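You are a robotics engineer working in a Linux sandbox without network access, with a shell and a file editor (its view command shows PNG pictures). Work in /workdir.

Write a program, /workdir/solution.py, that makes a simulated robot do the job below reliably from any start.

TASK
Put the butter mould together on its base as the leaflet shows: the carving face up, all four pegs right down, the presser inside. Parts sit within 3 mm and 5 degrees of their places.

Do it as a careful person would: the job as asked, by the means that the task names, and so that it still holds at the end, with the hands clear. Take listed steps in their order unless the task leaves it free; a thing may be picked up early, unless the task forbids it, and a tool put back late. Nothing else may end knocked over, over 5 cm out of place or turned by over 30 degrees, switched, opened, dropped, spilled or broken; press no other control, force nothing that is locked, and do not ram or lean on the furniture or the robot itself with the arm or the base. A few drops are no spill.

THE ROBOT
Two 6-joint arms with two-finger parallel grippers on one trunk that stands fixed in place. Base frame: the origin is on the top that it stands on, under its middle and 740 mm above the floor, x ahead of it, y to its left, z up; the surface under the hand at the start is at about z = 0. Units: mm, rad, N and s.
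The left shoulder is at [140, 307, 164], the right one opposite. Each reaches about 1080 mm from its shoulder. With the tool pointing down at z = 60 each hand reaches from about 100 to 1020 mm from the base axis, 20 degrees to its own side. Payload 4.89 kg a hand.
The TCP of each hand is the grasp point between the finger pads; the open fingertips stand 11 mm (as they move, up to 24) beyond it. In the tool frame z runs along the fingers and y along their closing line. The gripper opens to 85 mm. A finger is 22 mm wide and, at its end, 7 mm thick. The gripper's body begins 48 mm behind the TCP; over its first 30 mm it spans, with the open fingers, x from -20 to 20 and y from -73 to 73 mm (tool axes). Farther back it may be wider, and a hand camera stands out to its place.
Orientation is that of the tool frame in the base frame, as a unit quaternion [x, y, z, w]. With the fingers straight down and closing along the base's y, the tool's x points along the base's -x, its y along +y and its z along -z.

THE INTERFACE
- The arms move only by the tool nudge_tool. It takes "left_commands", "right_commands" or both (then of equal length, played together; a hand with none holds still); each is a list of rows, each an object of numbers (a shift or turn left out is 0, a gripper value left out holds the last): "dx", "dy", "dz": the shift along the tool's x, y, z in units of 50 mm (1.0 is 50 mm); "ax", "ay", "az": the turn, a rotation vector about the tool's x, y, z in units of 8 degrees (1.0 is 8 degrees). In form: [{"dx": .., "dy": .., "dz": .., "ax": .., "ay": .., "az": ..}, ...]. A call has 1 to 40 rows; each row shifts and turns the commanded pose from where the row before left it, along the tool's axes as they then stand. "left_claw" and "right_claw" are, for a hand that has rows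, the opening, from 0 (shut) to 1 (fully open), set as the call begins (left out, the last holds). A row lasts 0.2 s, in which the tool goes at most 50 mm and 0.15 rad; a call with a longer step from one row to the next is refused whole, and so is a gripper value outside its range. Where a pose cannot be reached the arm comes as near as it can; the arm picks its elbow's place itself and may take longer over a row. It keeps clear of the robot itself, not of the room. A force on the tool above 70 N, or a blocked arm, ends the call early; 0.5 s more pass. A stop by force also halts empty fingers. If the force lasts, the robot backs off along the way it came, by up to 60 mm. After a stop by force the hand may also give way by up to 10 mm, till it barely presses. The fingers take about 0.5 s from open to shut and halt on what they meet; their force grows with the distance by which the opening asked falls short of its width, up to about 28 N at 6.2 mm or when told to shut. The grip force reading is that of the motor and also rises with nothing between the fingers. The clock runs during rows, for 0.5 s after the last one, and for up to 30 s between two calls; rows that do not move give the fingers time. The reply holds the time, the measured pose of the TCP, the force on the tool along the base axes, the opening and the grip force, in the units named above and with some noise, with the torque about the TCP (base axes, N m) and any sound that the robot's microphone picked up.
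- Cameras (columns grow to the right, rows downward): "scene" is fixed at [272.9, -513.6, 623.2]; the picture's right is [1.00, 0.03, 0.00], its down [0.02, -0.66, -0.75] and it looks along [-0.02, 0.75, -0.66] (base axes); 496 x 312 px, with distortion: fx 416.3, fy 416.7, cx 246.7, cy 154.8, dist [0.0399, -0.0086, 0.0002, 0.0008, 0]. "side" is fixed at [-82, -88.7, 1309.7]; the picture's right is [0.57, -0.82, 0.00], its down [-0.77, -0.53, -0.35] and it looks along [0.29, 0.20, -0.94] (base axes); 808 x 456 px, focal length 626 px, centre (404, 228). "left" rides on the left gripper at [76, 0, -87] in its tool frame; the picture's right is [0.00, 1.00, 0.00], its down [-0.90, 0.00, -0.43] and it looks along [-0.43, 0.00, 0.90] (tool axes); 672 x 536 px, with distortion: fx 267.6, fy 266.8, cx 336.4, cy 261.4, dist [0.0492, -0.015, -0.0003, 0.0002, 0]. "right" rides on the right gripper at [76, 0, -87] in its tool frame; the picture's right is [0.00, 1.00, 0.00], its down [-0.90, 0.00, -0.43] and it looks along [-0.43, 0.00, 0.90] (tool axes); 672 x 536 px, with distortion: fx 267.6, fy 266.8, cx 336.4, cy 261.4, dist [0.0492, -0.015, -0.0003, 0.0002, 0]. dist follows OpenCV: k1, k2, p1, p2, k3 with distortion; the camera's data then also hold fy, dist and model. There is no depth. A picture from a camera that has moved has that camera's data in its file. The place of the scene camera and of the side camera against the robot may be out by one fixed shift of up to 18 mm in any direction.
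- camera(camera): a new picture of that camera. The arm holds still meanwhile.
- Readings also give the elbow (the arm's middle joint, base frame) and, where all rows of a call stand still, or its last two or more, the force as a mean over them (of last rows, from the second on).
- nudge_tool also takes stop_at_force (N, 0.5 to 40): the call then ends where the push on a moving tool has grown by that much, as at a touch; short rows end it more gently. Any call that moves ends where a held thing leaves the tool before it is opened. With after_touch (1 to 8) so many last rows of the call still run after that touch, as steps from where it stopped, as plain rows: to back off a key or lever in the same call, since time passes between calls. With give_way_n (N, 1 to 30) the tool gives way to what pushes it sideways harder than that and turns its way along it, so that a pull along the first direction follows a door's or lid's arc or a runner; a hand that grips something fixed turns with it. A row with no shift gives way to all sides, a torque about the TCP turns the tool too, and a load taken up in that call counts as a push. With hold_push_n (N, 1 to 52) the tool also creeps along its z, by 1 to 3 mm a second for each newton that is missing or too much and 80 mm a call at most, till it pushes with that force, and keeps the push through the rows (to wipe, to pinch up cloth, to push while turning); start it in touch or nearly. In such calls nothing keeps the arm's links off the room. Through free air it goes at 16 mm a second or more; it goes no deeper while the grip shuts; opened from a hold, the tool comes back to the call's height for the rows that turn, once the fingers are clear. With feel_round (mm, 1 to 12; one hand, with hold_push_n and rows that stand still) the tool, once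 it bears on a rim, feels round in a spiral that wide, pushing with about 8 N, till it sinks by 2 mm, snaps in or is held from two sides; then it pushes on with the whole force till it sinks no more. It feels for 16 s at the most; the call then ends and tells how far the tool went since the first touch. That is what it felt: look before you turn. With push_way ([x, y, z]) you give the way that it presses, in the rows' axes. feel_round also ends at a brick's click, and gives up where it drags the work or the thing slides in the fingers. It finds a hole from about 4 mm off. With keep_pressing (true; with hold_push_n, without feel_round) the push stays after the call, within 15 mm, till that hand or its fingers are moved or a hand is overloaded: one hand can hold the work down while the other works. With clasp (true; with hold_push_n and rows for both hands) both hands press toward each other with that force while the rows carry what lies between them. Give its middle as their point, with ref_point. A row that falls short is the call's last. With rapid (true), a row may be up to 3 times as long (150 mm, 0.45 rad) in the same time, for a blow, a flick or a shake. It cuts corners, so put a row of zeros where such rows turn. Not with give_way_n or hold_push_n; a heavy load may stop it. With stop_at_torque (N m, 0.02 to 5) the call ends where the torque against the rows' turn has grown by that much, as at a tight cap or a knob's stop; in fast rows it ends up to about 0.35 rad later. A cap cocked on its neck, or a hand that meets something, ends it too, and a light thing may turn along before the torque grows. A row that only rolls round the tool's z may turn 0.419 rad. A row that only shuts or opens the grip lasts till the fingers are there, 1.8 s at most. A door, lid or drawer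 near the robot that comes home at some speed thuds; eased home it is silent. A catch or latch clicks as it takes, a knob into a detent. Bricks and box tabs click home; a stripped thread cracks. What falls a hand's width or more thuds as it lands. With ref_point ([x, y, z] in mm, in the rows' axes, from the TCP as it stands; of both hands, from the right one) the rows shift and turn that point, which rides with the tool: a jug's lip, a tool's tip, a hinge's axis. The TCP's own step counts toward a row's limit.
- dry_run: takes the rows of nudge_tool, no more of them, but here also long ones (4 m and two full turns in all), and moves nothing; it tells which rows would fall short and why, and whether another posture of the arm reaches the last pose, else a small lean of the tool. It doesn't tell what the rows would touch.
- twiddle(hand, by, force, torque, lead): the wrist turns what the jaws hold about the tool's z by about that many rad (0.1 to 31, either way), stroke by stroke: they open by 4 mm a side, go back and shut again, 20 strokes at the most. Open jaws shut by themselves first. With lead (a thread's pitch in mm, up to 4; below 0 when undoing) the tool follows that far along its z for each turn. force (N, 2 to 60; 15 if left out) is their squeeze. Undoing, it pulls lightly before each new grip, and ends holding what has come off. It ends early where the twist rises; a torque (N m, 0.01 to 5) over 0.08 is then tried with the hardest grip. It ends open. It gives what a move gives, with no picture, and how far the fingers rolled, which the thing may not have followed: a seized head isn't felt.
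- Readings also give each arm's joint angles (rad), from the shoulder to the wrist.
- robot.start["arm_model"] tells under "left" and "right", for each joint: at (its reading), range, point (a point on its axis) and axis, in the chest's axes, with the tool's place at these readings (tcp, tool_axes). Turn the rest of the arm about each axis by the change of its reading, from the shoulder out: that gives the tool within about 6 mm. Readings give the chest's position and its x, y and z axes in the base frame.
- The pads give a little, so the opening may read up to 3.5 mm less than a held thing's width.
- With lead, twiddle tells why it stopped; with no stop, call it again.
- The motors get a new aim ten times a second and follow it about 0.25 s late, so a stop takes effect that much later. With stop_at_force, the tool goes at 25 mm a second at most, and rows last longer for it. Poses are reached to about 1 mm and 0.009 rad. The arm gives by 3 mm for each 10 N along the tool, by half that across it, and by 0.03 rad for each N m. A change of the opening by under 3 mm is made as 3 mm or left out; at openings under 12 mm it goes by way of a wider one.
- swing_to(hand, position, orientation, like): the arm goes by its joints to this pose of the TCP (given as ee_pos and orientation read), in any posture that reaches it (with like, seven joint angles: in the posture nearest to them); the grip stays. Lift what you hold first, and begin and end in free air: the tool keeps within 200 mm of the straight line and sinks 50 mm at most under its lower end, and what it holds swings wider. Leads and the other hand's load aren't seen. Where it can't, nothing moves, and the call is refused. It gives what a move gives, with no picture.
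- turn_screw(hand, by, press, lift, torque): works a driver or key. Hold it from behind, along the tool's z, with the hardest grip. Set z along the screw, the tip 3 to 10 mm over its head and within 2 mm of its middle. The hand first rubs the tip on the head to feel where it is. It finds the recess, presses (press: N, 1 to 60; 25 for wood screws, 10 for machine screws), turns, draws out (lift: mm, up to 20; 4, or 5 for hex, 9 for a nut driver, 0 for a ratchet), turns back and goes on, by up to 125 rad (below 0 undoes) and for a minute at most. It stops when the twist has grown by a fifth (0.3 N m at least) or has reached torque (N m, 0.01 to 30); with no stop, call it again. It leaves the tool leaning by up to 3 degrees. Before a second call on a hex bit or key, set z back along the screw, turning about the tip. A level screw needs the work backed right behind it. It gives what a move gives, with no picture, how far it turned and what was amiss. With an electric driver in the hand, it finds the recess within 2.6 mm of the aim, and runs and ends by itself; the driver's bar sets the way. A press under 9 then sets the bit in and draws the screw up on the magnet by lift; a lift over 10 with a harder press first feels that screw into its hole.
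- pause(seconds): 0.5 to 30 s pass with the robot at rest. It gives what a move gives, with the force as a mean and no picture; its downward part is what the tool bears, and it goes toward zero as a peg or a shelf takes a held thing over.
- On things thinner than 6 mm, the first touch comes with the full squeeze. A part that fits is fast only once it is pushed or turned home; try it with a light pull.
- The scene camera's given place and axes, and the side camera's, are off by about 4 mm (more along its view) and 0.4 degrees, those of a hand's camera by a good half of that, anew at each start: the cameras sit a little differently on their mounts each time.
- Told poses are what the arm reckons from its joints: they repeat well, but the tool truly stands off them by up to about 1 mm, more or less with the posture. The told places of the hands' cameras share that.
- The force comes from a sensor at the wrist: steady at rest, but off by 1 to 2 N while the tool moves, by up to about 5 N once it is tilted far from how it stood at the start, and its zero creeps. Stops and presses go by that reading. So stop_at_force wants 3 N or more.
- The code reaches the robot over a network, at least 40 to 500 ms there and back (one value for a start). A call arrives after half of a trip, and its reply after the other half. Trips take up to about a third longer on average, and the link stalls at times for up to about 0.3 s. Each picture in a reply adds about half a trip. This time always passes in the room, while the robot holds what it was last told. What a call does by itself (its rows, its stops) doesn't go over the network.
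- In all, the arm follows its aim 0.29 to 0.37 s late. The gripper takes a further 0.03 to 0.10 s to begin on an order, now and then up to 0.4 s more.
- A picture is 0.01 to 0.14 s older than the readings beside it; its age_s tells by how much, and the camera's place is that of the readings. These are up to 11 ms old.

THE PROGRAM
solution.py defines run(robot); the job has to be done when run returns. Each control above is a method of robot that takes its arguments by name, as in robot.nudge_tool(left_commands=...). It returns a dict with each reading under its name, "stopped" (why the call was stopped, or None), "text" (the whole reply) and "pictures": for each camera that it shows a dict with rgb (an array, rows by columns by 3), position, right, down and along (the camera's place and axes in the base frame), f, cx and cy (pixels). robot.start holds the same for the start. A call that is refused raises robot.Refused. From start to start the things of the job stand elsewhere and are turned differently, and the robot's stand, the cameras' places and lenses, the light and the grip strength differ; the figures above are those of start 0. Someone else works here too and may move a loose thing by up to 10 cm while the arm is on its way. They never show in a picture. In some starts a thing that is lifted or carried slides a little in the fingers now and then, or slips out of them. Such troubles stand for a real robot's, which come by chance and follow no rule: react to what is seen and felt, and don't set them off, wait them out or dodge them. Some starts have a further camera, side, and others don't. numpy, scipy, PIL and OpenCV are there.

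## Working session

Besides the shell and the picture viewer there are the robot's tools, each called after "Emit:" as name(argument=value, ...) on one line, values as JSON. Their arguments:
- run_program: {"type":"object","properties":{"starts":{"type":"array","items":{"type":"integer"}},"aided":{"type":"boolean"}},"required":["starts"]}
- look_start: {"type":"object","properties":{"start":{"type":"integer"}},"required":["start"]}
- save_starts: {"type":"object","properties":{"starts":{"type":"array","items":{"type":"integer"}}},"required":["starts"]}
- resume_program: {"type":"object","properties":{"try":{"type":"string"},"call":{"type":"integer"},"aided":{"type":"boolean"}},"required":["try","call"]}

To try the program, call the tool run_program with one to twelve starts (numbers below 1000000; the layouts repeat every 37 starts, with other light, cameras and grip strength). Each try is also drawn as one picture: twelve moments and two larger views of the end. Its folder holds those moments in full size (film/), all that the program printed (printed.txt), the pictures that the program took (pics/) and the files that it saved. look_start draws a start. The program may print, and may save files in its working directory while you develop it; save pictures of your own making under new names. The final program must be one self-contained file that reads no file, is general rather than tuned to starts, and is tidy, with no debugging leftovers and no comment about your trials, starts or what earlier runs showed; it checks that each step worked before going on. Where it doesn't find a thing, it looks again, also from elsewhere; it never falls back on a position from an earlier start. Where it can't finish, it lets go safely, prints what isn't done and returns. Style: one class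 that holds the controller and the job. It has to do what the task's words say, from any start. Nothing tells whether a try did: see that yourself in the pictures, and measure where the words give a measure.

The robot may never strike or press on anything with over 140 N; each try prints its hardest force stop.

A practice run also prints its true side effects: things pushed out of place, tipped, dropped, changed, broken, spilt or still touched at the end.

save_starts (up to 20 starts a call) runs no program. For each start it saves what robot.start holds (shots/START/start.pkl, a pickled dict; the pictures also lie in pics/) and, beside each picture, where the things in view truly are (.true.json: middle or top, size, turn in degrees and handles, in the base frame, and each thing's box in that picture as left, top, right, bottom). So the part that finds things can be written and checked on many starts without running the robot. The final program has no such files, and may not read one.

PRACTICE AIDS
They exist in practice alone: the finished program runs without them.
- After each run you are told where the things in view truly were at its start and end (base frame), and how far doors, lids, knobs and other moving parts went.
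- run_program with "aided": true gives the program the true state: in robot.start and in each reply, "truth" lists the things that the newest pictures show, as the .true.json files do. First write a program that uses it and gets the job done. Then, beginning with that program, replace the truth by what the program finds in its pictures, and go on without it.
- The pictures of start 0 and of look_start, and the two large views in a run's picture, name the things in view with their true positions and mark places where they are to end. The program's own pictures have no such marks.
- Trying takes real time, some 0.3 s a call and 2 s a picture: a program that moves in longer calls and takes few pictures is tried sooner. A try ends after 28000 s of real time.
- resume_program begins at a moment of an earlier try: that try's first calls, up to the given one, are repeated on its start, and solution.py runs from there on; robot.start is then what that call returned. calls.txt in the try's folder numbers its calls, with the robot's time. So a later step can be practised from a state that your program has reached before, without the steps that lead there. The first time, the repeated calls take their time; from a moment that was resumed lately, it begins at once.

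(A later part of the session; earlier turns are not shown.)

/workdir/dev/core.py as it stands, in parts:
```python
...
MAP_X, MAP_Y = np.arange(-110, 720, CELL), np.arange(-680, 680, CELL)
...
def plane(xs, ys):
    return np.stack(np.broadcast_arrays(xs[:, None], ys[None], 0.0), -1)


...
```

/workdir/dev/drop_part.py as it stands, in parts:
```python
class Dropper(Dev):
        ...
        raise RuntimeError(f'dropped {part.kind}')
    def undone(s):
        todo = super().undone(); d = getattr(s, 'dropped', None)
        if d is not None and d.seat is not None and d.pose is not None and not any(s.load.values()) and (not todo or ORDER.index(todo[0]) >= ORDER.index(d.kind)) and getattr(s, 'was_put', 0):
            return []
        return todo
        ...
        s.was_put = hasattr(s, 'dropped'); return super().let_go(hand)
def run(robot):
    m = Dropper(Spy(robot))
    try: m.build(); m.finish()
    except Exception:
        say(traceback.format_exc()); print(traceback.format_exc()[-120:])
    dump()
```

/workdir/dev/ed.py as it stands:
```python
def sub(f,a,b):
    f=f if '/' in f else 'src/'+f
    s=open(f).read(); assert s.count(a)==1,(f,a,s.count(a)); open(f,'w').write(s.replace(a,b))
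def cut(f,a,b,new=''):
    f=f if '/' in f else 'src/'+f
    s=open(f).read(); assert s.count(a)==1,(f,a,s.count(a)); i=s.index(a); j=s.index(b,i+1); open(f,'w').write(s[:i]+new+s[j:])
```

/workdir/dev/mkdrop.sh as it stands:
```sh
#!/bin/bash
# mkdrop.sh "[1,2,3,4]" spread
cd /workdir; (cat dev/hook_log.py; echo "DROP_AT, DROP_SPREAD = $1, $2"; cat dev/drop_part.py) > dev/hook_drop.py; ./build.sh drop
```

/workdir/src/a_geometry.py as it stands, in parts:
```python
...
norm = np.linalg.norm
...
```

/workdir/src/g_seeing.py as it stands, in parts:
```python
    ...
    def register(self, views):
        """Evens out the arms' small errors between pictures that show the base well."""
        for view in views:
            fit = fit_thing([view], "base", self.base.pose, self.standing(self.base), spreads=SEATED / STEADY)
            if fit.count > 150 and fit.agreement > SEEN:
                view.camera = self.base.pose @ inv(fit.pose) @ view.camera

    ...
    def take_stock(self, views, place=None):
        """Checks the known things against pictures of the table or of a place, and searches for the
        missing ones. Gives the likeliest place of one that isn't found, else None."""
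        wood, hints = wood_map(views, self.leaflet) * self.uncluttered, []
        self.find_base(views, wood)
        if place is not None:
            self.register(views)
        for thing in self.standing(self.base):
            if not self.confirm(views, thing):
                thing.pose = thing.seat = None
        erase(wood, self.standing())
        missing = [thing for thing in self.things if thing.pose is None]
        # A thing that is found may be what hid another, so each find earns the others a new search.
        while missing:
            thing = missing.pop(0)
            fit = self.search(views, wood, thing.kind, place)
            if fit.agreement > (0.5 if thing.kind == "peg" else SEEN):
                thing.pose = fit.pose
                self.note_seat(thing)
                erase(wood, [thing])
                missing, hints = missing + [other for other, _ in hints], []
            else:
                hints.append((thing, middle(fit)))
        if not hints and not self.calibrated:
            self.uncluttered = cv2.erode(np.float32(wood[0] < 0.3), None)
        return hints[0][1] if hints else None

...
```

```bash
cd /workdir && cat src/d_vision.py
```

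```text
# ---------------------------------------------------------------------------------------------
# Pictures of the hand cameras

CAMERA_MOUNT = np.array([[0, -0.9032, -0.4292, 75.6], [1, 0, 0, 0], [0, -0.4292, 0.9032, -87.1], [0, 0, 0, 1]])


def project(view, points):
    """The pixels of points given in the camera's frame."""
    depth = np.maximum(points[..., 2], 1.0)
    x, y = np.clip(points[..., 0] / depth, -1.7, 1.7), np.clip(points[..., 1] / depth, -1.4, 1.4)
    k1, k2, p1, p2, k3 = view.dist
    square = np.minimum(x * x + y * y, 3.0)
    gain = 1 + square * (k1 + square * (k2 + square * k3))
    return view.centre + view.focal * np.stack([x * gain + 2 * p1 * x * y + p2 * (square + 2 * x * x),
                                                y * gain + 2 * p2 * x * y + p1 * (square + 2 * y * y)], -1)


def pixels_of(view, points):
    return project(view, carry(inv(view.camera), points))


def sample(image, pixels, smoothing=cv2.INTER_LINEAR):
    """The image's values at a two-dimensional array of pixels; zero outside of it."""
    return cv2.remap(image, pixels.astype(np.float32), None, smoothing)


def unblocked(view):
    """An image that is 1 where neither the robot nor the picture's border is in the way."""
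    balls = hand_balls(view.opening)
    groups = [np.c_[carry(view.tool, balls[:, :3]), balls[:, 3] + 1][balls[:, 2] > -90]]
    bodies = [(MAST, MAST_RADII + 5)]
    for hand in HANDS:
        count = FORE_LINK if hand == view.hand else len(LINK_RADII)
        bodies.append((arm_body(hand, view.joints[hand])[1][0, :count], LINK_RADII[:count] + 8))
    for capsules, radii in bodies:
        for (a, b), radius in zip(capsules, radii):
            spine = np.linspace(a, b, int(2 * norm(b - a) / radius) + 2)
            groups.append(np.c_[spine, np.full(len(spine), radius)])
    balls = np.vstack(groups)
    centres = carry(inv(view.camera), balls[:, :3])
    free = np.zeros(view.rgb.shape[:2], np.float32)
    free[3:450, 3:-3] = 1
    angles = np.linspace(0, 2 * np.pi, 16, endpoint=False)[:, None]
    for centre, radius in zip(centres, balls[:, 3]):
        if centre[2] > radius:
            across = np.cross(centre, (0, 1, 0))
            other = np.cross(centre, across)
            outline = centre + radius * (np.cos(angles) * across / norm(across) + np.sin(angles) * other / norm(other))
            cv2.fillConvexPoly(free, cv2.convexHull(project(view, outline).round().astype(np.int32)), 0)
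    return free


def blank(view, free, points):
    """Clears that part of the image in which a convex thing with these corners stands."""
    hull = cv2.convexHull(pixels_of(view, points).round().astype(np.int32))
    cv2.fillConvexPoly(free, hull, 0)
    cv2.polylines(free, [hull], True, 0, 7)


def woodiness(view):
    """An image that goes from 0 on the grey top to 1 on wood, whatever the light's colour."""
    red, green, blue = np.log(cv2.GaussianBlur(view.image, (0, 0), 0.8) + 6).transpose(2, 0, 1)
    warmth = red - (green + blue) / 2
    spots = pixels_of(view, grid(np.arange(0, 520, 15), np.arange(-540, 541, 15), [0]))[None]
    on_top = sample(warmth, spots)[sample(view.free, spots) > 0.99]
    grey = np.percentile(on_top if len(on_top) > 50 else warmth, 30)
    return np.clip((warmth - grey - 0.10) / 0.14, 0, 1)


def prepare(view):
    view.image = view.rgb.astype(np.float32)
    view.free = unblocked(view)
    view.wood = woodiness(view)
    view.contrast = 0.03 * np.median(view.image[:300]) + 1
    return view


def hidden(eye, points, boxes, growth):
    """Which points lie behind or inside one of the boxes, these grown by so much."""
    covered = np.zeros(len(points), bool)
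    for pose, half in boxes:
        start = (eye - pose[:3, 3]) @ pose[:3, :3]
        rays = (points - eye) @ pose[:3, :3] + 1e-9
        near, far = (-half - growth - start) / rays, (half + growth - start) / rays
        enter, leave = np.minimum(near, far).max(1), np.maximum(near, far).min(1)
        covered |= (enter < leave) & (enter < 1) & (leave > 0)
    return covered


def outline(turned, eye):
    """Rows of point and direction along the outline that a turned shape shows to the eye."""
    radius, height, slope = turned.T
    cosine = (radius - np.tan(slope) * (eye[2] - height)) / max(norm(eye[:2]), 1e-3)
    shown = np.abs(cosine) < 0.995
    radius, height, slope = np.tile(turned[shown], (2, 1)).T
    angle = np.arctan2(eye[1], eye[0]) + np.outer(SIGNS, np.arccos(cosine[shown])).ravel()
    points = np.c_[radius * np.cos(angle), radius * np.sin(angle), height]
    along = np.cross(np.c_[np.cos(angle), np.sin(angle), np.tan(slope)], eye - points)
    return np.c_[points, along / norm(along, axis=1, keepdims=True)]


def visible_edges(view, kind, pose, boxes):
    """The edge points in sight of a part at this pose: in the camera's frame, as pixels, and
    their normals in the picture."""
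    shape = KINDS[kind]
    seen = inv(view.camera) @ pose
    eye = inv(seen)[:3, 3]
    edges = np.vstack([shape.edges, outline(shape.turned, eye)]) if hasattr(shape, "turned") else shape.edges
    points = carry(seen, edges[:, :3])
    if not len(points):
        return points, points[:, :2], points[:, :2]
    pixels = project(view, points)
    tangents = project(view, carry(seen, edges[:, :3] + 0.1 * edges[:, 3:])) - pixels
    lengths = norm(tangents, axis=1)
    keep = (points[:, 2] > 30) & (lengths * points[:, 2] > 0.025 * view.focal[0])
    keep &= (sample(view.free, pixels[None])[0] > 0.99) | (kind == "open fingers")
    keep[keep] = ~hidden(eye, edges[keep, :3], shape.boxes, -0.2)
    keep[keep] = ~hidden(view.camera[:3, 3], carry(pose, edges[keep, :3]), boxes, 1.0)
    return points[keep], pixels[keep], (tangents[:, ::-1] * [1, -1])[keep] / lengths[keep, None]


def find_edges(view, pixels, normals, reach):
    """How far along its normal each pixel has an edge of the picture, and a weight from 0 to 1."""
    steps = np.arange(-reach - 2.5, reach + 2.51, 0.33)
    tangents = normals[:, ::-1] * [1, -1]
    profiles = sum(sample(view.image, (pixels + shift * tangents)[:, None] + steps[:, None] * normals[:, None],
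                          cv2.INTER_CUBIC) for shift in (-1, 0, 1))
    slope = norm(gaussian_filter1d(profiles, 1.6 + reach / 5, axis=1, order=1), axis=2)
    before, middle, after = slope[:, :-2], slope[:, 1:-1], slope[:, 2:]
    steps = steps[1:-1]
    peaks = middle * (middle > before) * (middle >= after) * (np.abs(steps) <= reach) * np.exp(-(steps / reach) ** 2)
    best = np.arange(len(pixels)), peaks.argmax(1)
    bend = np.minimum(before[best] - 2 * middle[best] + after[best], -1e-6)
    offsets = steps[best[1]] + 0.165 * (before[best] - after[best]) / bend
    weights = np.clip(middle[best] / view.contrast / 3 - 0.25, 0, 1) * (peaks[best] > 0)
    return np.where(weights > 0, offsets, 0), weights


def edge_rows(view, kind, pose, pivot, boxes, reach):
    """For each edge point in sight: its offset in pixels, its weight, and how the point moves
    with a step of the part about the pivot and with a step of the camera."""
    points, pixels, normals = visible_edges(view, kind, pose, boxes)
    if len(points) < 8:
        return np.zeros((0, 14))
    slope = np.stack([((project(view, points + step) - pixels) * normals).sum(1) * 100 for step in np.eye(3) / 100], 1)
    pivot = inv(view.camera) @ pivot
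    return np.c_[(*find_edges(view, pixels, normals, reach),
                  slope @ pivot[:3, :3], np.cross(points - pivot[:3, 3], slope) @ pivot[:3, :3],
                  -slope, -np.cross(points, slope))]


STANDING = np.array([15, 15, 0.7, 0.003, 0.003, 0.15])
SEATED = np.array([2, 2, 2, 0.03, 0.03, 0.03])
STEADY = np.array([1, 1, 1, 6, 6, 6])
LEANING = np.array([15, 15, 10, 0.3, 0.3, 0.3])
MOUNT_SPREAD = np.array([3, 3, 3, 0.006, 0.006, 0.006])
COARSE, FINE, NARROW = (8, 6, 4, 3, 2, 1.5), (4, 2.5, 1.5, 1.2), (2, 1.5, 1.2)


def fit_things(views, things, others, spreads=STANDING, reaches=FINE, pivot=None, mounts=None):
    """Copies of the things, moved so that their edges fit the pictures, each with the count of its
    edge points in sight, and the number (support) and share of them that agree. The spreads say how far they may move about the pivot
    (else about their own middles). Where mounts are given, those of the cameras are fitted too."""
    count = len(things)
    steps = np.zeros((count + len(HANDS), 6))
    if mounts is not None:
        errors = [inv(CAMERA_MOUNT) @ mounts[hand] for hand in HANDS]
        steps[count:] = [np.r_[error[:3, 3], turn_of(error)] for error in errors]
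    stiffness = 1 / np.square(np.r_[np.tile(spreads, count), MOUNT_SPREAD, MOUNT_SPREAD])
    pivots = [make_pose(middle(thing)) if pivot is None else pivot for thing in things]
    fitted = [Record(**vars(thing)) for thing in things]
    for reach in reaches:
        sets = []
        for index, thing in enumerate(fitted):
            boxes = solid_of([other for other in (*fitted, *others) if other is not thing])
            centre = thing.pose @ inv(things[index].pose) @ pivots[index]
            sets += [(index, view, edge_rows(view, thing.kind, thing.pose, centre, boxes, reach)) for view in views]
        if mounts is not None:
            sets += [(-1, view, edge_rows(view, "open fingers", view.tool, view.tool, [], 2 * reach))
                     for view in views if view.opening > FULL_OPENING - 1]
        table = np.vstack([rows for _, _, rows in sets])
        owners = np.concatenate([np.full(len(rows), index) for index, _, rows in sets])
        cameras = np.concatenate([np.full(len(rows), count + HANDS.index(view.hand)) for _, view, rows in sets])
        slopes = np.zeros((len(table), len(steps), 6))
        slopes[owners >= 0, owners[owners >= 0]] = table[owners >= 0, 2:8]
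        slopes[np.arange(len(table)), cameras] = table[:, 8:] * (mounts is not None)
        offsets, weights, slopes = table[:, 0], table[:, 1], slopes.reshape(len(table), steps.size)
        change = np.zeros(steps.size)
        for scale in reach * np.array([1.0, 0.6, 0.4, 0.3]):
            trust = weights / (1 + ((offsets - slopes @ change) / scale) ** 2) / max(1.0, reach / 2) ** 2
            change = np.linalg.solve(slopes.T * trust @ slopes + np.diag(stiffness),
                                     slopes.T @ (trust * offsets) - stiffness * steps.ravel())
        steps += change.reshape(-1, 6)
        agrees = (weights > 0.15) & (np.abs(offsets - slopes @ change) < 0.8)
        for index, (thing, step, centre) in enumerate(zip(fitted, steps, pivots)):
            thing.pose = centre @ make_pose(step[:3], step[3:]) @ inv(centre) @ things[index].pose
            thing.count, thing.support = np.sum(owners == index), agrees[owners == index].sum()
            thing.agreement = thing.support / (thing.count + 5)
        if mounts is not None:
            mounts.update({hand: CAMERA_MOUNT @ make_pose(step[:3], step[3:])
                           for hand, step in zip(HANDS, steps[count:])})
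            for view in views:
                view.camera = view.tool @ mounts[view.hand]
    return fitted


def fit_thing(views, kind, pose, others, **options):
    return fit_things(views, [Record(kind=kind, pose=pose)], others, **options)[0]


def better_fit(fit, rivals):
    """The first fit, unless a rival explains clearly more of the pictures."""
    return max([fit, *rivals], key=lambda other: 3 * other.support - other.count + (other is fit) * (6 + fit.count / 10))
```

```bash
cd /workdir && grep -h "SEARCH peg " runs/02[0-6]*/log.txt runs/01[5-9]*/log.txt 2>/dev/null| grep -v "peg block" | awk '{print $3}' | sort | uniq -c | awk '{printf "%s:%s ", $2, $1}'; echo; grep  "SEARCH peg a0.[0-6]" runs/0[12]*/log.txt | head -30; cat src/e_zgrasps.py
```

```text
a0.38:1 a0.52:1 a0.56:1 a0.58:2 a0.60:1 a0.61:1 a0.62:1 a0.63:1 a0.64:1 a0.65:1 a0.68:1 a0.69:1 a0.71:1 a0.73:1 a0.75:1 a0.76:2 a0.78:2 a0.79:1 a0.80:2 a0.81:2 a0.82:2 a0.83:6 a0.84:1 a0.85:7 a0.86:5 a0.87:2 a0.88:6 a0.89:6 a0.90:7 a0.91:6 a0.92:6 a0.93:2 a0.94:6 a0.95:1 a0.96:1 
runs/017_start12/log.txt:    SEARCH peg a0.58 m0.98 at [458.62  -0.39  49.21] up [-0. -0.  1.]
runs/023_start23/log.txt:    SEARCH peg a0.62 m0.92 at [605.32 601.93   5.76] up [1.   0.02 0.05]
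runs/023_start23/log.txt:    SEARCH peg a0.58 m0.88 at [604.19 599.98   6.61] up [1.   0.01 0.05]
runs/023_start27/log.txt:    SEARCH peg a0.68 m1.08 at [434.08  25.53  49.55] up [ 0. -0.  1.]
runs/023_start27/log.txt:    SEARCH peg a0.65 m1.05 at [ 417.53 -123.01   50.04] up [-0. -0.  1.]
runs/023_start27/log.txt:    SEARCH peg a0.63 m1.03 at [423.12 -73.23  49.66] up [-0. -0.  1.]
runs/023_start27/log.txt:    SEARCH peg a0.64 m1.04 at [428.7  -23.72  49.72] up [ 0. -0.  1.]
runs/023_start7/log.txt:    SEARCH peg a0.69 m1.09 at [ 369.89 -216.8    51.11] up [-0.  0.  1.]
runs/023_start7/log.txt:    SEARCH peg a0.61 m1.01 at [ 380.61 -266.03   51.84] up [-0.  0.  1.]
runs/023_start7/log.txt:    SEARCH peg a0.60 m1.00 at [ 392.04 -313.86   52.71] up [-0.  0.  1.]
runs/025_start3/log.txt:    SEARCH peg a0.38 m0.78 at [448.02 189.73  50.42] up [ 0.03 -0.02  1.  ]
runs/025_start4/log.txt:    SEARCH peg a0.52 m0.87 at [279.25 180.08  29.4 ] up [-0.98 -0.19 -0.06]
runs/026_start16/log.txt:    SEARCH peg a0.56 m0.84 at [616.06 662.     6.02] up [-0.99 -0.09  0.05]


# ---------------------------------------------------------------------------------------------
# Choosing grasps

CRUISE_HEIGHT = 120.0
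FINGER_ROOM, HANDOVER_ROOM = 10.0, 16.0
STAND_OFF, HANDOVER_STAND_OFF = 36.0, 140.0
STEEPEST = np.radians(55)
HAND_GAP = 8.0


@functools.cache
def grasps(kind):
    """The ways to hold a part, each with its tool pose in the part's frame, its width and a cost."""
    shape, found = KINDS[kind], []
    for rank, faces in enumerate(shape.pinches):
        balls = hand_balls(faces.width)
        for slide, closing, pitch, depth in itertools.product(
                faces.slides, faces.closing, np.radians(np.arange(-180, 180, 15)), faces.depths):
            tool = backed(flat_pose(slide, 0, faces.height) @ closing @ tool_down(0, 0, 0, 0, pitch),
                          tip_reach(faces.width) - depth)
            if (box_distance(carry(tool, balls[:, :3]), shape.boxes) - balls[:, 3]).min() > -0.5:
                cost = 12 * rank + abs(slide) / 5 + 2.5 * (6 - depth)
                # The hand's camera has to see both ends of a part to tell how it lies in the fingers.
                ends = carry(inv(tool), grid(np.ptp(shape.edges[:, 0]) / 2 * np.array(SIGNS), [0], [faces.height]))
                cost += 5 * (ends[:, 0].min() < -65) + 8 * (ends[:, 0].min() < -75 or ends[:, 0].max() > 100)
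                found.append(Record(tool=tool, width=faces.width, cost=cost))
    return found


def reach_path(tool):
    """The empty hand's poses from a grasp back along the fingers, then up to cruising height."""
    clear = backed(tool, STAND_OFF)
    rise = max(0, CRUISE_HEIGHT - bottom(placed(clear, hand_balls(40))))
    return [tool, backed(tool, STAND_OFF / 2), clear, raised(clear, rise / 2), raised(clear, rise)]


def lift_path(kind, pose, grasp):
    """The loaded hand's poses up to cruising height, round the bracket if the part is under that."""
    balls = np.vstack([part_balls(kind, pose), placed(pose @ grasp.tool, hand_balls(grasp.width))])
    shadow = carry(pose, KINDS[kind].edges[:, :3]) * [1, 1, 0] + BRACKET[0][2, 3] * UP
    shifts = sorted(grid((0, 15, 30, 45), (0, 15, -15, 30, -30, 45, -45), [0]), key=norm)
    shift = next((shift for shift in shifts if box_distance(shadow + shift, [BRACKET]).min() > 6), shifts[0])
    tool, heights = pose @ grasp.tool, np.linspace(20, max(20, CRUISE_HEIGHT - bottom(balls)), 5)
    return [tool, raised(tool, 20)] + [flat_pose(*shift[:2], height) @ tool for height in heights]


def leeway(hand, joints, boxes):
    """How far an arm can turn from here before its low shoulder sweeps a tall thing, and the
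    postures within that range in which it can wait out of the way."""
    postures = joints + grid(np.linspace(-6, 6, 401), *5 * [[0]])
    gaps = box_distance(arm_body(hand, postures * [1, 0, 1, 1, 1, 1])[1][:, UPPER_LINK, 0], boxes)
    blocked = postures[gaps < min(LINK_RADII[UPPER_LINK] + TRAVEL_GAP, gaps[200] - 0.1), 0]
    low, high = blocked[blocked < joints[0]].max(initial=-6), blocked[blocked > joints[0]].min(initial=6)
    roomy = room_gap(hand, PARKS, hand_balls(FULL_OPENING), boxes)[0] > TRAVEL_GAP
    return Record(joints=joints, low=low, high=high, parks=PARKS[roomy & (low < PARKS[:, 0]) & (PARKS[:, 0] < high)])


def tightness(hand, tools, grasp, kind, room):
    """A cost for how tight these tool poses are with the other arm parked; infinite if they can't be had."""
    joints = np.array([solve_arm(hand, tool) for tool in tools])
    if not room.leeway[hand].low < joints[:, 0].min() <= joints[:, 0].max() < room.leeway[hand].high:
        return np.inf
    balls = np.vstack([hand_balls(grasp.width + FINGER_ROOM), hand_balls(grasp.width)[:3]])
    gap = room_gap(hand, joints, balls, room.boxes)[0].min()
    if gap < 0.5:
        return np.inf
    balls = np.vstack([balls, part_balls(kind, inv(grasp.tool))])
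    body = -np.inf
    for park in room.leeway[OTHER[hand]].parks:
        body = max(body, body_gap(hand, joints, park, balls).min())
        if body > 20:
            break
    return np.inf if body < 0 else max(0, 5 - gap) * 2 + max(0, 20 - body) / 2


def awkwardness(hand, kind, pose, grasp, room):
    """The cost of taking or leaving a part at this pose with this grasp."""
    balls = placed(pose @ grasp.tool, hand_balls(grasp.width + FINGER_ROOM))
    if (box_distance(balls[:, :3], room.boxes) - balls[:, 3]).min() < 0.5:
        return np.inf
    return tightness(hand, reach_path(pose @ grasp.tool) + lift_path(kind, pose, grasp)[1:], grasp, kind, room)


def effort(start, goal):
    return np.abs(goal - start) @ JOINT_LEVER / 1500


def best_leave(hand, kind, grasp, start, targets, room, limit=np.inf):
    """The cheapest pose, of those that look like one of the targets, at which to leave a held part."""
    poses = [target @ turn for target in targets for turn in alike(kind) if tilt(target @ grasp.tool) < STEEPEST]
    costs = [20 * tilt(pose @ grasp.tool) + effort(start, solve_arm(hand, pose @ grasp.tool)) for pose in poses]
    best = None
    for index in np.argsort(costs)[:16]:
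        if costs[index] + 1 < limit:
            cost = costs[index] + awkwardness(hand, kind, poses[index], grasp, room)
            if cost < limit:
                best, limit = Record(cost=cost, pose=poses[index]), cost
    return best


def best_take(kind, pose, room, sequel):
    """The cheapest hand and grasp for taking a part at this pose, or None.

    sequel(hand, grasp, joints at the grasp, highest cost) plans what is to be done with it then."""
    options = [(grasp.cost + 20 * tilt(pose @ grasp.tool), grasp) for grasp in grasps(kind)
               if tilt(pose @ grasp.tool) < STEEPEST]
    best, limit = None, np.inf
    for (cost, grasp), hand in itertools.product(sorted(options, key=lambda option: option[0]), HANDS):
        if cost + 5 > limit:
            break
        start = solve_arm(hand, pose @ grasp.tool)
        cost += effort(room.leeway[hand].joints, start) + awkwardness(hand, kind, pose, grasp, room)
        rest = sequel(hand, grasp, start, limit - cost) if cost < limit else None
        if rest:
            best, limit = Record(hand=hand, grasp=grasp), cost + rest.cost
    return best


def meeting(giver, kind, held, grasp, spots, room):
    """A pose of a part at which both hands, leaning toward each other, can hold it; or None."""
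    taker = OTHER[giver]
    up, across = -(held.tool + grasp.tool)[:3, 2], (grasp.tool - held.tool)[:3, 2] * MIRROR[taker][1]
    turn = Rotation.align_vectors([UP, (0, 1, 0)], [up, across])[0].as_rotvec()
    for spot, yaw in itertools.product(spots, np.radians((0, 30, -30, 60, -60, 90, -90))):
        pose = flat_pose(*spot, CRUISE_HEIGHT + 15, yaw) @ resting(kind, turn)
        near, far = ([solve_arm(hand, backed(pose @ hold.tool, distance))
                      for hand, hold in ((giver, held), (taker, grasp))] for distance in (0, HANDOVER_STAND_OFF))
        if np.isnan([near, far]).any():
            continue
        arms = [arm_body(hand, joints)[1][:, :HAND_LINKS[1]] for hand, joints in zip((giver, taker), near)]
        radii = LINK_RADII[:HAND_LINKS[1]]
        if capsule_gap(arms[0], radii, arms[1][0], radii) > 40 and all(
                body_gap(hand, far[i], near[1 - i], hand_balls(hold.width)) > 0
                and tightness(hand, [pose @ hold.tool], hold, kind, room) < 8
                for i, (hand, hold) in enumerate(((giver, held), (taker, grasp)))):
            return pose
    return None


def best_handover(giver, kind, held, spots, room, limit=np.inf):
    """The most upright grasp with which the other hand can take a held part over, and where; or None."""
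    own = placed(held.tool, hand_balls(held.width + HANDOVER_ROOM))
    steepest = max(tilt(held.tool) - 0.5, 0.8)
    options = [(grasp.cost + 40 * tilt(grasp.tool), grasp) for grasp in grasps(kind)
               if tilt(grasp.tool) < steepest and -0.3 < held.tool[:3, 2] @ grasp.tool[:3, 2] < 0.55]
    for cost, grasp in sorted((option for option in options if option[0] < limit), key=lambda option: option[0]):
        other = placed(grasp.tool, hand_balls(grasp.width + HANDOVER_ROOM))
        if (norm(own[:, None, :3] - other[:, :3], axis=2) - own[:, 3:] - other[:, 3]).min() > HAND_GAP:
            pose = meeting(giver, kind, held, grasp, spots, room)
            if pose is not None:
                return Record(cost=cost, grasp=grasp, pose=pose)
    return None
```

```bash
cd /workdir && python - <<'E'
import sys; sys.path[:0]=['dev']
from ed import *
sub('src/g_seeing.py', """            self.register(views)
        for thing""", """            self.register(views)
            wood *= norm(plane(MAP_X, MAP_Y)[..., :2] - place[:2], axis=2) < 250
        for thing""")
s=open('dev/drop_part.py').read()
a=s.index("    def undone(s):"); b=s.index("def run(robot):")
open('dev/drop_part.py','w').write(s[:a]+s[b:])
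E
dev/mkdrop.sh "[0,0,5,6,7,8,9,9]" 20; cat src/c_arms.py
```

```text
long 663; long 714; 

# ---------------------------------------------------------------------------------------------
# The arms: kinematics and a body of capsules. The left arm is the mirror image of the right.

HANDS = ("left", "right")
OTHER = {"left": "right", "right": "left"}
MIRROR = {"left": np.array([1.0, -1.0, 1.0]), "right": np.ones(3)}
SHOULDER = np.array([60.0, -420.0, 164.0])
UPPER_ARM, FOREARM, SIDE_STEP, WRIST_STEP, TOOL_LENGTH = 425.0, 392.0, 134.0, 100.0, 242.0
JOINT_LOW = np.array([-2.9, -1.5, 0.3, -1.0, 0.5, -3.0])
JOINT_HIGH = np.array([2.9, 1.9, 2.8, 3.6, 2.6, 3.0])
JOINT_LEVER = np.array([800.0, 800.0, 550.0, 350.0, 300.0, 130.0])
FULL_OPENING = 85.0

LINK_RADII = np.array([60, 60, 50, 55, 38, 40, 40, 40, 38, 20, 20, 15, 12.0])
GUARD_RADII = LINK_RADII + [20, 20, 22, 44, 20, 20, 20, 20, 20, 20, 20, 20, 20]
COLUMN, SHOULDER_LINK, UPPER_LINK, FORE_LINK, WRIST_LINKS, HAND_LINKS = 0, 1, 2, 4, (5, 6, 7), range(8, 13)
HAND_CAPSULES = np.array([[(0, 0, -140), (0, 0, -85)], [(80, -5, -98), (80, 5, -98)],
                          [(0, -55, -60), (0, 55, -60)], [(0, -58, -25), (0, 58, -25)],
                          [(0, -45, 5), (0, 45, 5)]], float)
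MAST = np.array([[(0, 0, 100), (-190, 0, 1000)], [(0, 0, 0), (0, 0, 20)], [(-85, 0, 100), (45, 0, 100)]], float)
MAST_RADII = np.array([17.0, 50.0, 30.0])
BRACKET = box((-114, 76), 31, (88, 113))
OWN_PAIRS = np.array(
    [(a, b, 45) for a in WRIST_LINKS for b in (COLUMN, SHOULDER_LINK, UPPER_LINK)]
    + [(a, b, 35) for a in HAND_LINKS for b in (COLUMN, SHOULDER_LINK, UPPER_LINK)]
    + [(a, FORE_LINK, 15) for a in HAND_LINKS])
PARKS = grid((-0.8, -1.57, 0.0, -2.2, -2.8, 0.8, 1.6, 2.4), [-0.3], [0.65], [0.35], [np.pi / 2], [0])
TRAVEL_GAP = 15.0


def arm_body(hand, joints):
    """The tool poses and the links' end points for rows of six joint angles."""
    turn, lift, bend, wrist, swing, roll = np.atleast_2d(joints).T[:, :, None]
    out = np.hstack([np.cos(turn), np.sin(turn), 0 * turn])
    side = np.cross(UP, out)
    upper = np.sin(lift) * out + np.cos(lift) * UP
    fore = np.sin(lift + bend) * out + np.cos(lift + bend) * UP
    step = np.cos(lift + bend - wrist) * out - np.sin(lift + bend - wrist) * UP
    z = np.cos(swing) * side + np.sin(swing) * np.cross(side, step)
    x = -np.cos(roll) * step - np.sin(roll) * np.cross(z, step)
    foot = SHOULDER + 0 * out
    elbow = foot + UPPER_ARM * upper
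    first = elbow + FOREARM * fore
    second = first + SIDE_STEP * side
    third = second + WRIST_STEP * step
    links = np.array([
        (foot - 160 * UP, foot + 20 * UP), (foot + 38 * side, foot + 158 * side),
        (foot + 138 * side - 40 * upper, foot + 138 * side + 400 * upper), (elbow + 27 * side, elbow + 147 * side),
        (elbow + 7 * side + 10 * fore, first + 7 * side), (first - 13 * side, first + 127 * side),
        (second - 10 * step, second + 110 * step), (third - 20 * z, third + 100 * z)])
    mirror = MIRROR[hand]
    tools = np.tile(np.eye(4), (len(x), 1, 1))
    tools[:, :3] = np.stack([x * mirror, np.cross(z * mirror, x * mirror), z * mirror,
                             (third + TOOL_LENGTH * z) * mirror], axis=2)
    hand_links = ride(tools, HAND_CAPSULES.reshape(-1, 3)).reshape(len(x), -1, 2, 3)
    return tools, np.concatenate([links.transpose(2, 0, 1, 3) * mirror, hand_links], axis=1)


def ride(tools, points):
    """Points of the tool frame in the base frame, for each of many tool poses."""
    return points @ tools[:, :3, :3].transpose(0, 2, 1) + tools[:, None, :3, 3]


def solve_arm(hand, pose):
    """The elbow-up joint angles for a tool pose; not numbers where it is out of reach."""
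    x, z, place = (pose[:3, i] * MIRROR[hand] for i in (0, 2, 3))
    wrist = place - TOOL_LENGTH * z - SHOULDER
    reach = norm(wrist[:2])
    if reach < SIDE_STEP + 15:
        return np.full(6, np.nan)
    turn = np.arctan2(wrist[1], wrist[0]) - np.arcsin(SIDE_STEP / reach)
    turn = (turn + np.pi) % (2 * np.pi) - np.pi
    out = np.array([np.cos(turn), np.sin(turn), 0])
    side = np.cross(UP, out)
    step = np.cross(z, side)
    step /= max(norm(step), 1e-9)
    ahead, above = (wrist - WRIST_STEP * step) @ np.c_[out, UP]
    cosine = (ahead ** 2 + above ** 2 - UPPER_ARM ** 2 - FOREARM ** 2) / (2 * UPPER_ARM * FOREARM)
    if abs(cosine) > 1:
        return np.full(6, np.nan)
    bend = np.arccos(cosine)
    lift = np.arctan2(ahead, above) - np.arctan2(FOREARM * np.sin(bend), UPPER_ARM + FOREARM * cosine)
    return np.array([turn, lift, bend, lift + bend - np.arctan2(-step[2], step @ out),
                     np.arccos(z @ side), np.arctan2(np.cross(x, step) @ z, -x @ step)])


def segment_distance(first, second):
    """The distances between line segments, each given by its two end points."""
    u, v = first[..., 1, :] - first[..., 0, :], second[..., 1, :] - second[..., 0, :]
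    w = first[..., 0, :] - second[..., 0, :]
    uu, uv, vv, uw, vw = ((a * b).sum(-1) for a, b in ((u, u), (u, v), (v, v), (u, w), (v, w)))
    s = np.clip((uv * vw - vv * uw) / np.maximum(uu * vv - uv * uv, 1e-6), 0, 1)
    t = np.clip((uv * s + vw) / np.maximum(vv, 1e-6), 0, 1)
    s = np.clip((uv * t - uw) / np.maximum(uu, 1e-6), 0, 1)
    return norm(w + s[..., None] * u - t[..., None] * v, axis=-1)


def capsule_gap(first, first_radii, second, second_radii):
    """For each of many sets of capsules, the least gap to one fixed set."""
    distances = segment_distance(first[:, :, None], second[None, None])
    return (distances - first_radii[:, None] - second_radii).min((1, 2))


def tip_reach(opening):
    """How far the fingertips stand beyond the TCP."""
    return np.sqrt(57.5 ** 2 - (opening / 2 - 5.5) ** 2) - 33


def hand_balls(opening):
    """Rows of centre and radius that fill the gripper and its camera, in the tool frame."""
    tip, face = tip_reach(opening), opening / 2
    finger = np.vstack([
        grid((-8, 0, 8), [face + 3.5], [tip - 3.5], [3.5]),
        grid((-5, 5), [face + 6.5], tip - np.array([12, 22, 32]), [6.5]),
        grid((-6, 6), [face + 18], [tip - 46], [14]),
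        grid((-5, 5), (32, 52), (-58, -80), [16])])
    body = [(0, 0, -70, 24), (0, 0, -110, 40), (76, 0, -98, 24), (50, 0, -105, 22), (-38, 0, -100, 20)]
    return np.vstack([finger, finger * [1, -1, 1, 1], body])


def body_gap(hand, joints, other_joints, balls):
    """For rows of joint angles, the room left beyond what the arm must keep from the robot."""
    joints = np.atleast_2d(joints)
    tools, links = arm_body(hand, joints)
    other = arm_body(OTHER[hand], other_joints)[1][0]
    a, b, keep = OWN_PAIRS.T
    own = (segment_distance(links[:, a], links[:, b]) - LINK_RADII[a] - LINK_RADII[b] - keep).min(1)
    centres = np.repeat(ride(tools, balls[:, :3])[:, :, None], 2, axis=2)
    near = [COLUMN, SHOULDER_LINK, UPPER_LINK]
    carried = segment_distance(centres[:, :, None], links[:, None, near]) - LINK_RADII[near] - balls[:, 3:]
    lift, bend, wrist = joints[:, 1:4].T
    ahead = UPPER_ARM * np.sin(lift) + FOREARM * np.sin(lift + bend) + WRIST_STEP * np.cos(lift + bend - wrist)
    return np.min([
        own, carried.min((1, 2)) - 5, ahead - 65,
        capsule_gap(links[:, 1:], GUARD_RADII[1:], other, GUARD_RADII),
        capsule_gap(links[:, 1:], LINK_RADII[1:], MAST[:1], MAST_RADII[:1]) - 15,
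        capsule_gap(centres, balls[:, 3], np.vstack([MAST[:2], other]), np.r_[MAST_RADII[:2], LINK_RADII]) - 5,
        500 * np.minimum(joints - JOINT_LOW, JOINT_HIGH - joints).min(1)], axis=0)


def room_gap(hand, joints, balls, boxes):
    """For rows of joint angles, the least gap to the boxes and the height of the lowest ball."""
    tools, links = arm_body(hand, joints)
    arm = slice(SHOULDER_LINK, HAND_LINKS[0])
    shares = np.linspace(0, 1, 8)[:, None]
    spine = links[:, arm, :1] * (1 - shares) + links[:, arm, 1:] * shares
    centres = ride(tools, balls[:, :3])
    arm_gap = (box_distance(spine, boxes).min(2) - LINK_RADII[arm]).min(1)
    hand_gap = (box_distance(centres, boxes) - balls[:, 3]).min(1)
    return np.minimum(arm_gap, hand_gap), (centres[..., 2] - balls[:, 3]).min(1)


def joint_line(start, goal, step=25.0):
    count = int(np.abs(goal - start) @ JOINT_LEVER / step) + 2
    return np.linspace(start, goal, count)


def find_way(start, goal, spare):
    """Joint waypoints from start to goal along which spare(joints) stays positive, or None.

    An end that is tight already may be left or reached by a way that gets no tighter."""
    ends = np.array([start, goal])
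    slack = np.minimum(spare(ends) - 1, 0)

    def is_open(a, b):
        joints = joint_line(a, b)
        away = np.abs(joints[:, None] - ends) @ JOINT_LEVER
        return np.all(spare(joints) >= (slack * (away < 300)).min(1))

    if is_open(start, goal):
        return [start, goal]
    random = np.random.default_rng(0)
    vias = start + random.uniform(-0.2, 1.2, (300, 1)) * (goal - start)
    vias[:, 0] += random.normal(0, 0.3, len(vias))
    vias[:, 1:3] += random.normal(-0.15, 0.35, (len(vias), 2))
    vias[:, 3], vias[:, 4] = vias[:, 1] + vias[:, 2], np.pi / 2
    nodes = np.vstack([ends, vias[spare(vias) > 10][:60]])
    lengths = np.abs(nodes[:, None] - nodes) @ JOINT_LEVER + 150
    checked = set()
    for _ in range(150):
        distance, before = dijkstra(lengths, indices=0, return_predecessors=True)
        if np.isinf(distance[1]):
            break
        chain = [1]
        while chain[0]:
            chain.insert(0, before[chain[0]])
        for a, b in zip(chain, chain[1:]):
            if (a, b) not in checked and not is_open(nodes[a], nodes[b]):
                lengths[a, b] = lengths[b, a] = np.inf
                break
            checked.add((a, b))
        else:
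            return list(nodes[chain])
    return None


def rows_along(start, poses):
    """The rows of nudge_tool that lead from one tool pose through the others."""
    rows = []
    for a, b in zip([start, *poses], poses):
        step = inv(a) @ b
        values = np.r_[step[:3, 3] / 50, np.degrees(turn_of(step)) / 8]
        rows.append(dict(zip(("dx", "dy", "dz", "ax", "ay", "az"), map(float, values))))
    return rows
```

Emit:
run_program(starts=[18,19,24,28,29,32], aided=true)

```text
start 18: the program ran to its end; ended at 772 s after 326 calls; force stops 0; side effects: none; picture: runs/027_start18/film.png
truly, at the start (base frame, mm): mould base middle [305.0, 45.0, 13.0], turned -180.0 degrees; carved plate middle [184.0, 259.0, 7.0], turned 58.0 degrees; end board middle [472.0, 3.0, 28.0], turned 91.0 degrees; side board middle [58.0, 210.0, 28.0], turned -106.0 degrees; end board middle [368.0, -175.0, 28.0], turned 101.0 degrees; side board middle [444.0, 350.0, 28.0], turned -33.0 degrees; corner peg middle [455.0, -88.0, 49.0], turned -79.0 degrees; corner peg middle [464.0, -137.0, 49.0], turned -79.0 degrees; corner peg middle [474.0, -186.0, 49.0], turned -79.0 degrees; corner peg middle [484.0, -235.0, 49.0], turned -79.0 degrees; butter presser middle [407.0, -342.0, 42.0], turned -50.0 degrees; leaflet middle [635.0, 108.0, 133.0], turned -90.0 degrees; buttermilk basin middle [650.0, -410.0, 43.0], turned -90.0 degrees; chicory canister middle [690.0, -730.0, 67.0], turned -82.0 degrees; peg block middle [469.0, -161.0, 18.0], turned -79.0 degrees; cocoa canister middle [690.0, -855.0, 57.0], turned -96.0 degrees
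truly, at the end (base frame, mm): mould base middle [306.0, 46.0, 13.0], turned 180.0 degrees; carved plate middle [307.0, 47.0, 25.0], turned 0.0 degrees; end board middle [369.0, 46.0, 50.0], turned 90.0 degrees; side board middle [306.0, 85.0, 50.0], turned -180.0 degrees; end board middle [243.0, 47.0, 50.0], turned 90.0 degrees; side board middle [306.0, 8.0, 50.0], turned 180.0 degrees; corner peg middle [243.0, 9.0, 53.0], turned -90.0 degrees; corner peg middle [243.0, 85.0, 53.0], turned -89.0 degrees; corner peg middle [370.0, 85.0, 53.0], turned 180.0 degrees; corner peg middle [369.0, 8.0, 53.0], turned 0.0 degrees; butter presser middle [306.0, 47.0, 74.0], turned -1.0 degrees
dropped plate
The mould is put together.

start 19: the program ran to its end; ended at 782 s after 337 calls; force stops 0; side effects: none; picture: runs/027_start19/film.png
truly, at the start (base frame, mm): mould base middle [306.0, -46.0, 13.0], turned -178.0 degrees; carved plate middle [168.0, 277.0, 7.0], turned -55.0 degrees; end board middle [110.0, -42.0, 28.0], turned 74.0 degrees; side board middle [320.0, 156.0, 28.0], turned -174.0 degrees; end board middle [389.0, -258.0, 28.0], turned 79.0 degrees; side board middle [508.0, 242.0, 28.0], turned 88.0 degrees; corner peg middle [330.0, -193.0, 49.0], turned -89.0 degrees; corner peg middle [331.0, -243.0, 49.0], turned -89.0 degrees; corner peg middle [331.0, -293.0, 49.0], turned -89.0 degrees; corner peg middle [332.0, -343.0, 49.0], turned -89.0 degrees; butter presser middle [336.0, -455.0, 42.0], turned 131.0 degrees; leaflet middle [642.0, -88.0, 133.0], turned -84.0 degrees; peg block middle [331.0, -268.0, 18.0], turned -89.0 degrees; buttermilk basin middle [650.0, -510.0, 43.0], turned -90.0 degrees
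truly, at the end (base frame, mm): mould base middle [305.0, -45.0, 13.0], turned -178.0 degrees; carved plate middle [305.0, -45.0, 25.0], turned 2.0 degrees; end board middle [242.0, -47.0, 50.0], turned 92.0 degrees; side board middle [304.0, -7.0, 50.0], turned -178.0 degrees; end board middle [368.0, -43.0, 50.0], turned 92.0 degrees; side board middle [306.0, -83.0, 50.0], turned 2.0 degrees; corner peg middle [241.0, -9.0, 53.0], turned -88.0 degrees; corner peg middle [369.0, -81.0, 53.0], turned -89.0 degrees; corner peg middle [367.0, -4.0, 53.0], turned 31.0 degrees; corner peg middle [243.0, -85.0, 53.0], turned -89.0 degrees; butter presser middle [306.0, -46.0, 74.0], turned -179.0 degrees
dropped plate
The mould is put together.

start 24: the program ran to its end; ended at 635 s after 296 calls; force stops 0; side effects: none; picture: runs/027_start24/film.png
truly, at the start (base frame, mm): mould base middle [237.0, 190.0, 13.0], turned 109.0 degrees; carved plate middle [300.0, 437.0, 7.0], turned -11.0 degrees; end board middle [317.0, -185.0, 28.0], turned -40.0 degrees; side board middle [418.0, 84.0, 28.0], turned -41.0 degrees; end board middle [151.0, -48.0, 28.0], turned -116.0 degrees; side board middle [511.0, 356.0, 28.0], turned -148.0 degrees; corner peg middle [436.0, -21.0, 49.0], turned -93.0 degrees; corner peg middle [433.0, -70.0, 49.0], turned -93.0 degrees; corner peg middle [431.0, -120.0, 49.0], turned -93.0 degrees; corner peg middle [428.0, -170.0, 49.0], turned -93.0 degrees; butter presser middle [215.0, -192.0, 42.0], turned 73.0 degrees; leaflet middle [602.0, 41.0, 133.0], turned -92.0 degrees; peg block middle [432.0, -95.0, 18.0], turned -93.0 degrees; buttermilk basin middle [650.0, -360.0, 43.0], turned -90.0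 degrees
truly, at the end (base frame, mm): mould base middle [238.0, 190.0, 13.0], turned 110.0 degrees; carved plate middle [239.0, 190.0, 25.0], turned -70.0 degrees; end board middle [217.0, 250.0, 50.0], turned 20.0 degrees; side board middle [203.0, 178.0, 50.0], turned -70.0 degrees; end board middle [259.0, 131.0, 50.0], turned -160.0 degrees; side board middle [274.0, 204.0, 50.0], turned 110.0 degrees; corner peg middle [224.0, 119.0, 53.0], turned -129.0 degrees; corner peg middle [295.0, 145.0, 53.0], turned -101.0 degrees; corner peg middle [182.0, 238.0, 53.0], turned -70.0 degrees; corner peg middle [139.0, 370.0, 6.0], turned -59.0 degrees; butter presser middle [215.0, -192.0, 42.0], turned 73.0 degrees
the peg isn't seen to sit right
dropped peg
the left arm was stopped on its way
the left arm was stopped on its way
the left arm was stopped on its way
the left arm was stopped on its way
the left arm was stopped on its way
the left arm was stopped on its way
the left arm was stopped on its way
Not in place: peg, presser

start 28: the program ran to its end; ended at 947 s after 406 calls; force stops 0; side effects: none; picture: runs/027_start28/film.png
truly, at the start (base frame, mm): mould base middle [205.0, 53.0, 13.0], turned -162.0 degrees; carved plate middle [187.0, 277.0, 7.0], turned 158.0 degrees; end board middle [447.0, -200.0, 28.0], turned 26.0 degrees; side board middle [407.0, 249.0, 28.0], turned -100.0 degrees; end board middle [280.0, -137.0, 28.0], turned 118.0 degrees; side board middle [483.0, 202.0, 28.0], turned -69.0 degrees; corner peg middle [373.0, 85.0, 49.0], turned -73.0 degrees; corner peg middle [387.0, 37.0, 49.0], turned -73.0 degrees; corner peg middle [402.0, -11.0, 49.0], turned -73.0 degrees; corner peg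 middle [417.0, -59.0, 49.0], turned -73.0 degrees; butter presser middle [320.0, -328.0, 42.0], turned -52.0 degrees; leaflet middle [650.0, 66.0, 133.0], turned -86.0 degrees; buttermilk basin middle [650.0, -360.0, 43.0], turned -90.0 degrees; peg block middle [395.0, 13.0, 18.0], turned -73.0 degrees; chicory canister middle [690.0, -680.0, 67.0], turned -82.0 degrees
truly, at the end (base frame, mm): mould base middle [203.0, 54.0, 13.0], turned -162.0 degrees; carved plate middle [203.0, 54.0, 25.0], turned -162.0 degrees; end board middle [263.0, 73.0, 50.0], turned 107.0 degrees; side board middle [192.0, 90.0, 50.0], turned -162.0 degrees; end board middle [143.0, 34.0, 50.0], turned 108.0 degrees; side board middle [215.0, 17.0, 50.0], turned -162.0 degrees; corner peg middle [155.0, -2.0, 53.0], turned -72.0 degrees; corner peg middle [132.0, 70.0, 53.0], turned -105.0 degrees; corner peg middle [252.0, 110.0, 53.0], turned -102.0 degrees; corner peg middle [274.0, 37.0, 53.0], turned -161.0 degrees; butter presser middle [203.0, 53.0, 74.0], turned 18.0 degrees
the plate slipped out of the right hand
dropped plate
the end board slipped out of the left hand
The mould is put together.

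start 29: the program ran to its end; ended at 864 s after 360 calls; force stops 0; side effects: none; picture: runs/027_start29/film.png
truly, at the start (base frame, mm): mould base middle [228.0, 259.0, 13.0], turned -89.0 degrees; carved plate middle [212.0, 470.0, 7.0], turned 114.0 degrees; end board middle [262.0, -104.0, 28.0], turned 160.0 degrees; side board middle [362.0, 359.0, 28.0], turned 60.0 degrees; end board middle [290.0, 51.0, 28.0], turned 135.0 degrees; side board middle [454.0, 366.0, 28.0], turned -99.0 degrees; corner peg middle [435.0, 19.0, 49.0], turned -84.0 degrees; corner peg middle [440.0, -31.0, 49.0], turned -84.0 degrees; corner peg middle [445.0, -81.0, 49.0], turned -84.0 degrees; corner peg middle [451.0, -130.0, 49.0], turned -84.0 degrees; butter presser middle [201.0, -225.0, 42.0], turned -172.0 degrees; peg block middle [443.0, -56.0, 18.0], turned -84.0 degrees; leaflet middle [609.0, 66.0, 133.0], turned -91.0 degrees; buttermilk basin middle [650.0, -310.0, 43.0], turned -90.0 degrees
truly, at the end (base frame, mm): mould base middle [227.0, 261.0, 13.0], turned -89.0 degrees; carved plate middle [227.0, 261.0, 25.0], turned -89.0 degrees; end board middle [225.0, 325.0, 50.0], turned -179.0 degrees; side board middle [266.0, 263.0, 50.0], turned 91.0 degrees; end board middle [229.0, 198.0, 50.0], turned -179.0 degrees; side board middle [189.0, 261.0, 50.0], turned -88.0 degrees; corner peg middle [267.0, 199.0, 53.0], turned 149.0 degrees; corner peg middle [191.0, 198.0, 53.0], turned -87.0 degrees; corner peg middle [264.0, 326.0, 53.0], turned -67.0 degrees; corner peg middle [187.0, 324.0, 53.0], turned 33.0 degrees; butter presser middle [228.0, 262.0, 74.0], turned -88.0 degrees
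the plate slipped out of the right hand
dropped plate
The mould is put together.

start 32: the program ran to its end; ended at 1314 s after 562 calls; force stops 0; side effects: none; picture: runs/027_start32/film.png
truly, at the start (base frame, mm): mould base middle [317.0, 81.0, 13.0], turned 85.0 degrees; carved plate middle [145.0, 254.0, 7.0], turned 104.0 degrees; end board middle [161.0, -11.0, 28.0], turned -50.0 degrees; side board middle [281.0, 282.0, 28.0], turned -52.0 degrees; end board middle [357.0, -362.0, 28.0], turned 26.0 degrees; side board middle [449.0, 166.0, 28.0], turned -68.0 degrees; corner peg middle [400.0, -96.0, 49.0], turned -78.0 degrees; corner peg middle [411.0, -145.0, 49.0], turned -78.0 degrees; corner peg middle [422.0, -194.0, 49.0], turned -78.0 degrees; corner peg middle [433.0, -243.0, 49.0], turned -78.0 degrees; butter presser middle [210.0, -181.0, 42.0], turned 2.0 degrees; leaflet middle [618.0, 20.0, 133.0], turned -93.0 degrees; buttermilk basin middle [650.0, -410.0, 43.0], turned -90.0 degrees; chicory canister middle [690.0, -730.0, 67.0], turned -82.0 degrees; peg block middle [416.0, -169.0, 18.0], turned -78.0 degrees
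truly, at the end (base frame, mm): mould base middle [318.0, 82.0, 13.0], turned 85.0 degrees; carved plate middle [318.0, 81.0, 25.0], turned 85.0 degrees; end board middle [312.0, 19.0, 50.0], turned -5.0 degrees; side board middle [356.0, 78.0, 50.0], turned -95.0 degrees; end board middle [324.0, 145.0, 50.0], turned -5.0 degrees; side board middle [280.0, 86.0, 50.0], turned 85.0 degrees; corner peg middle [350.0, 16.0, 53.0], turned -124.0 degrees; corner peg middle [286.0, 148.0, 53.0], turned -67.0 degrees; corner peg middle [275.0, 22.0, 53.0], turned -130.0 degrees; corner peg middle [362.0, 142.0, 53.0], turned 49.0 degrees; butter presser middle [318.0, 82.0, 74.0], turned 85.0 degrees
dropped plate
the side board slipped out of the left hand
the left arm finds no way
the presser slipped out of the left hand
the peg doesn't go into its place
The mould is put together.
```

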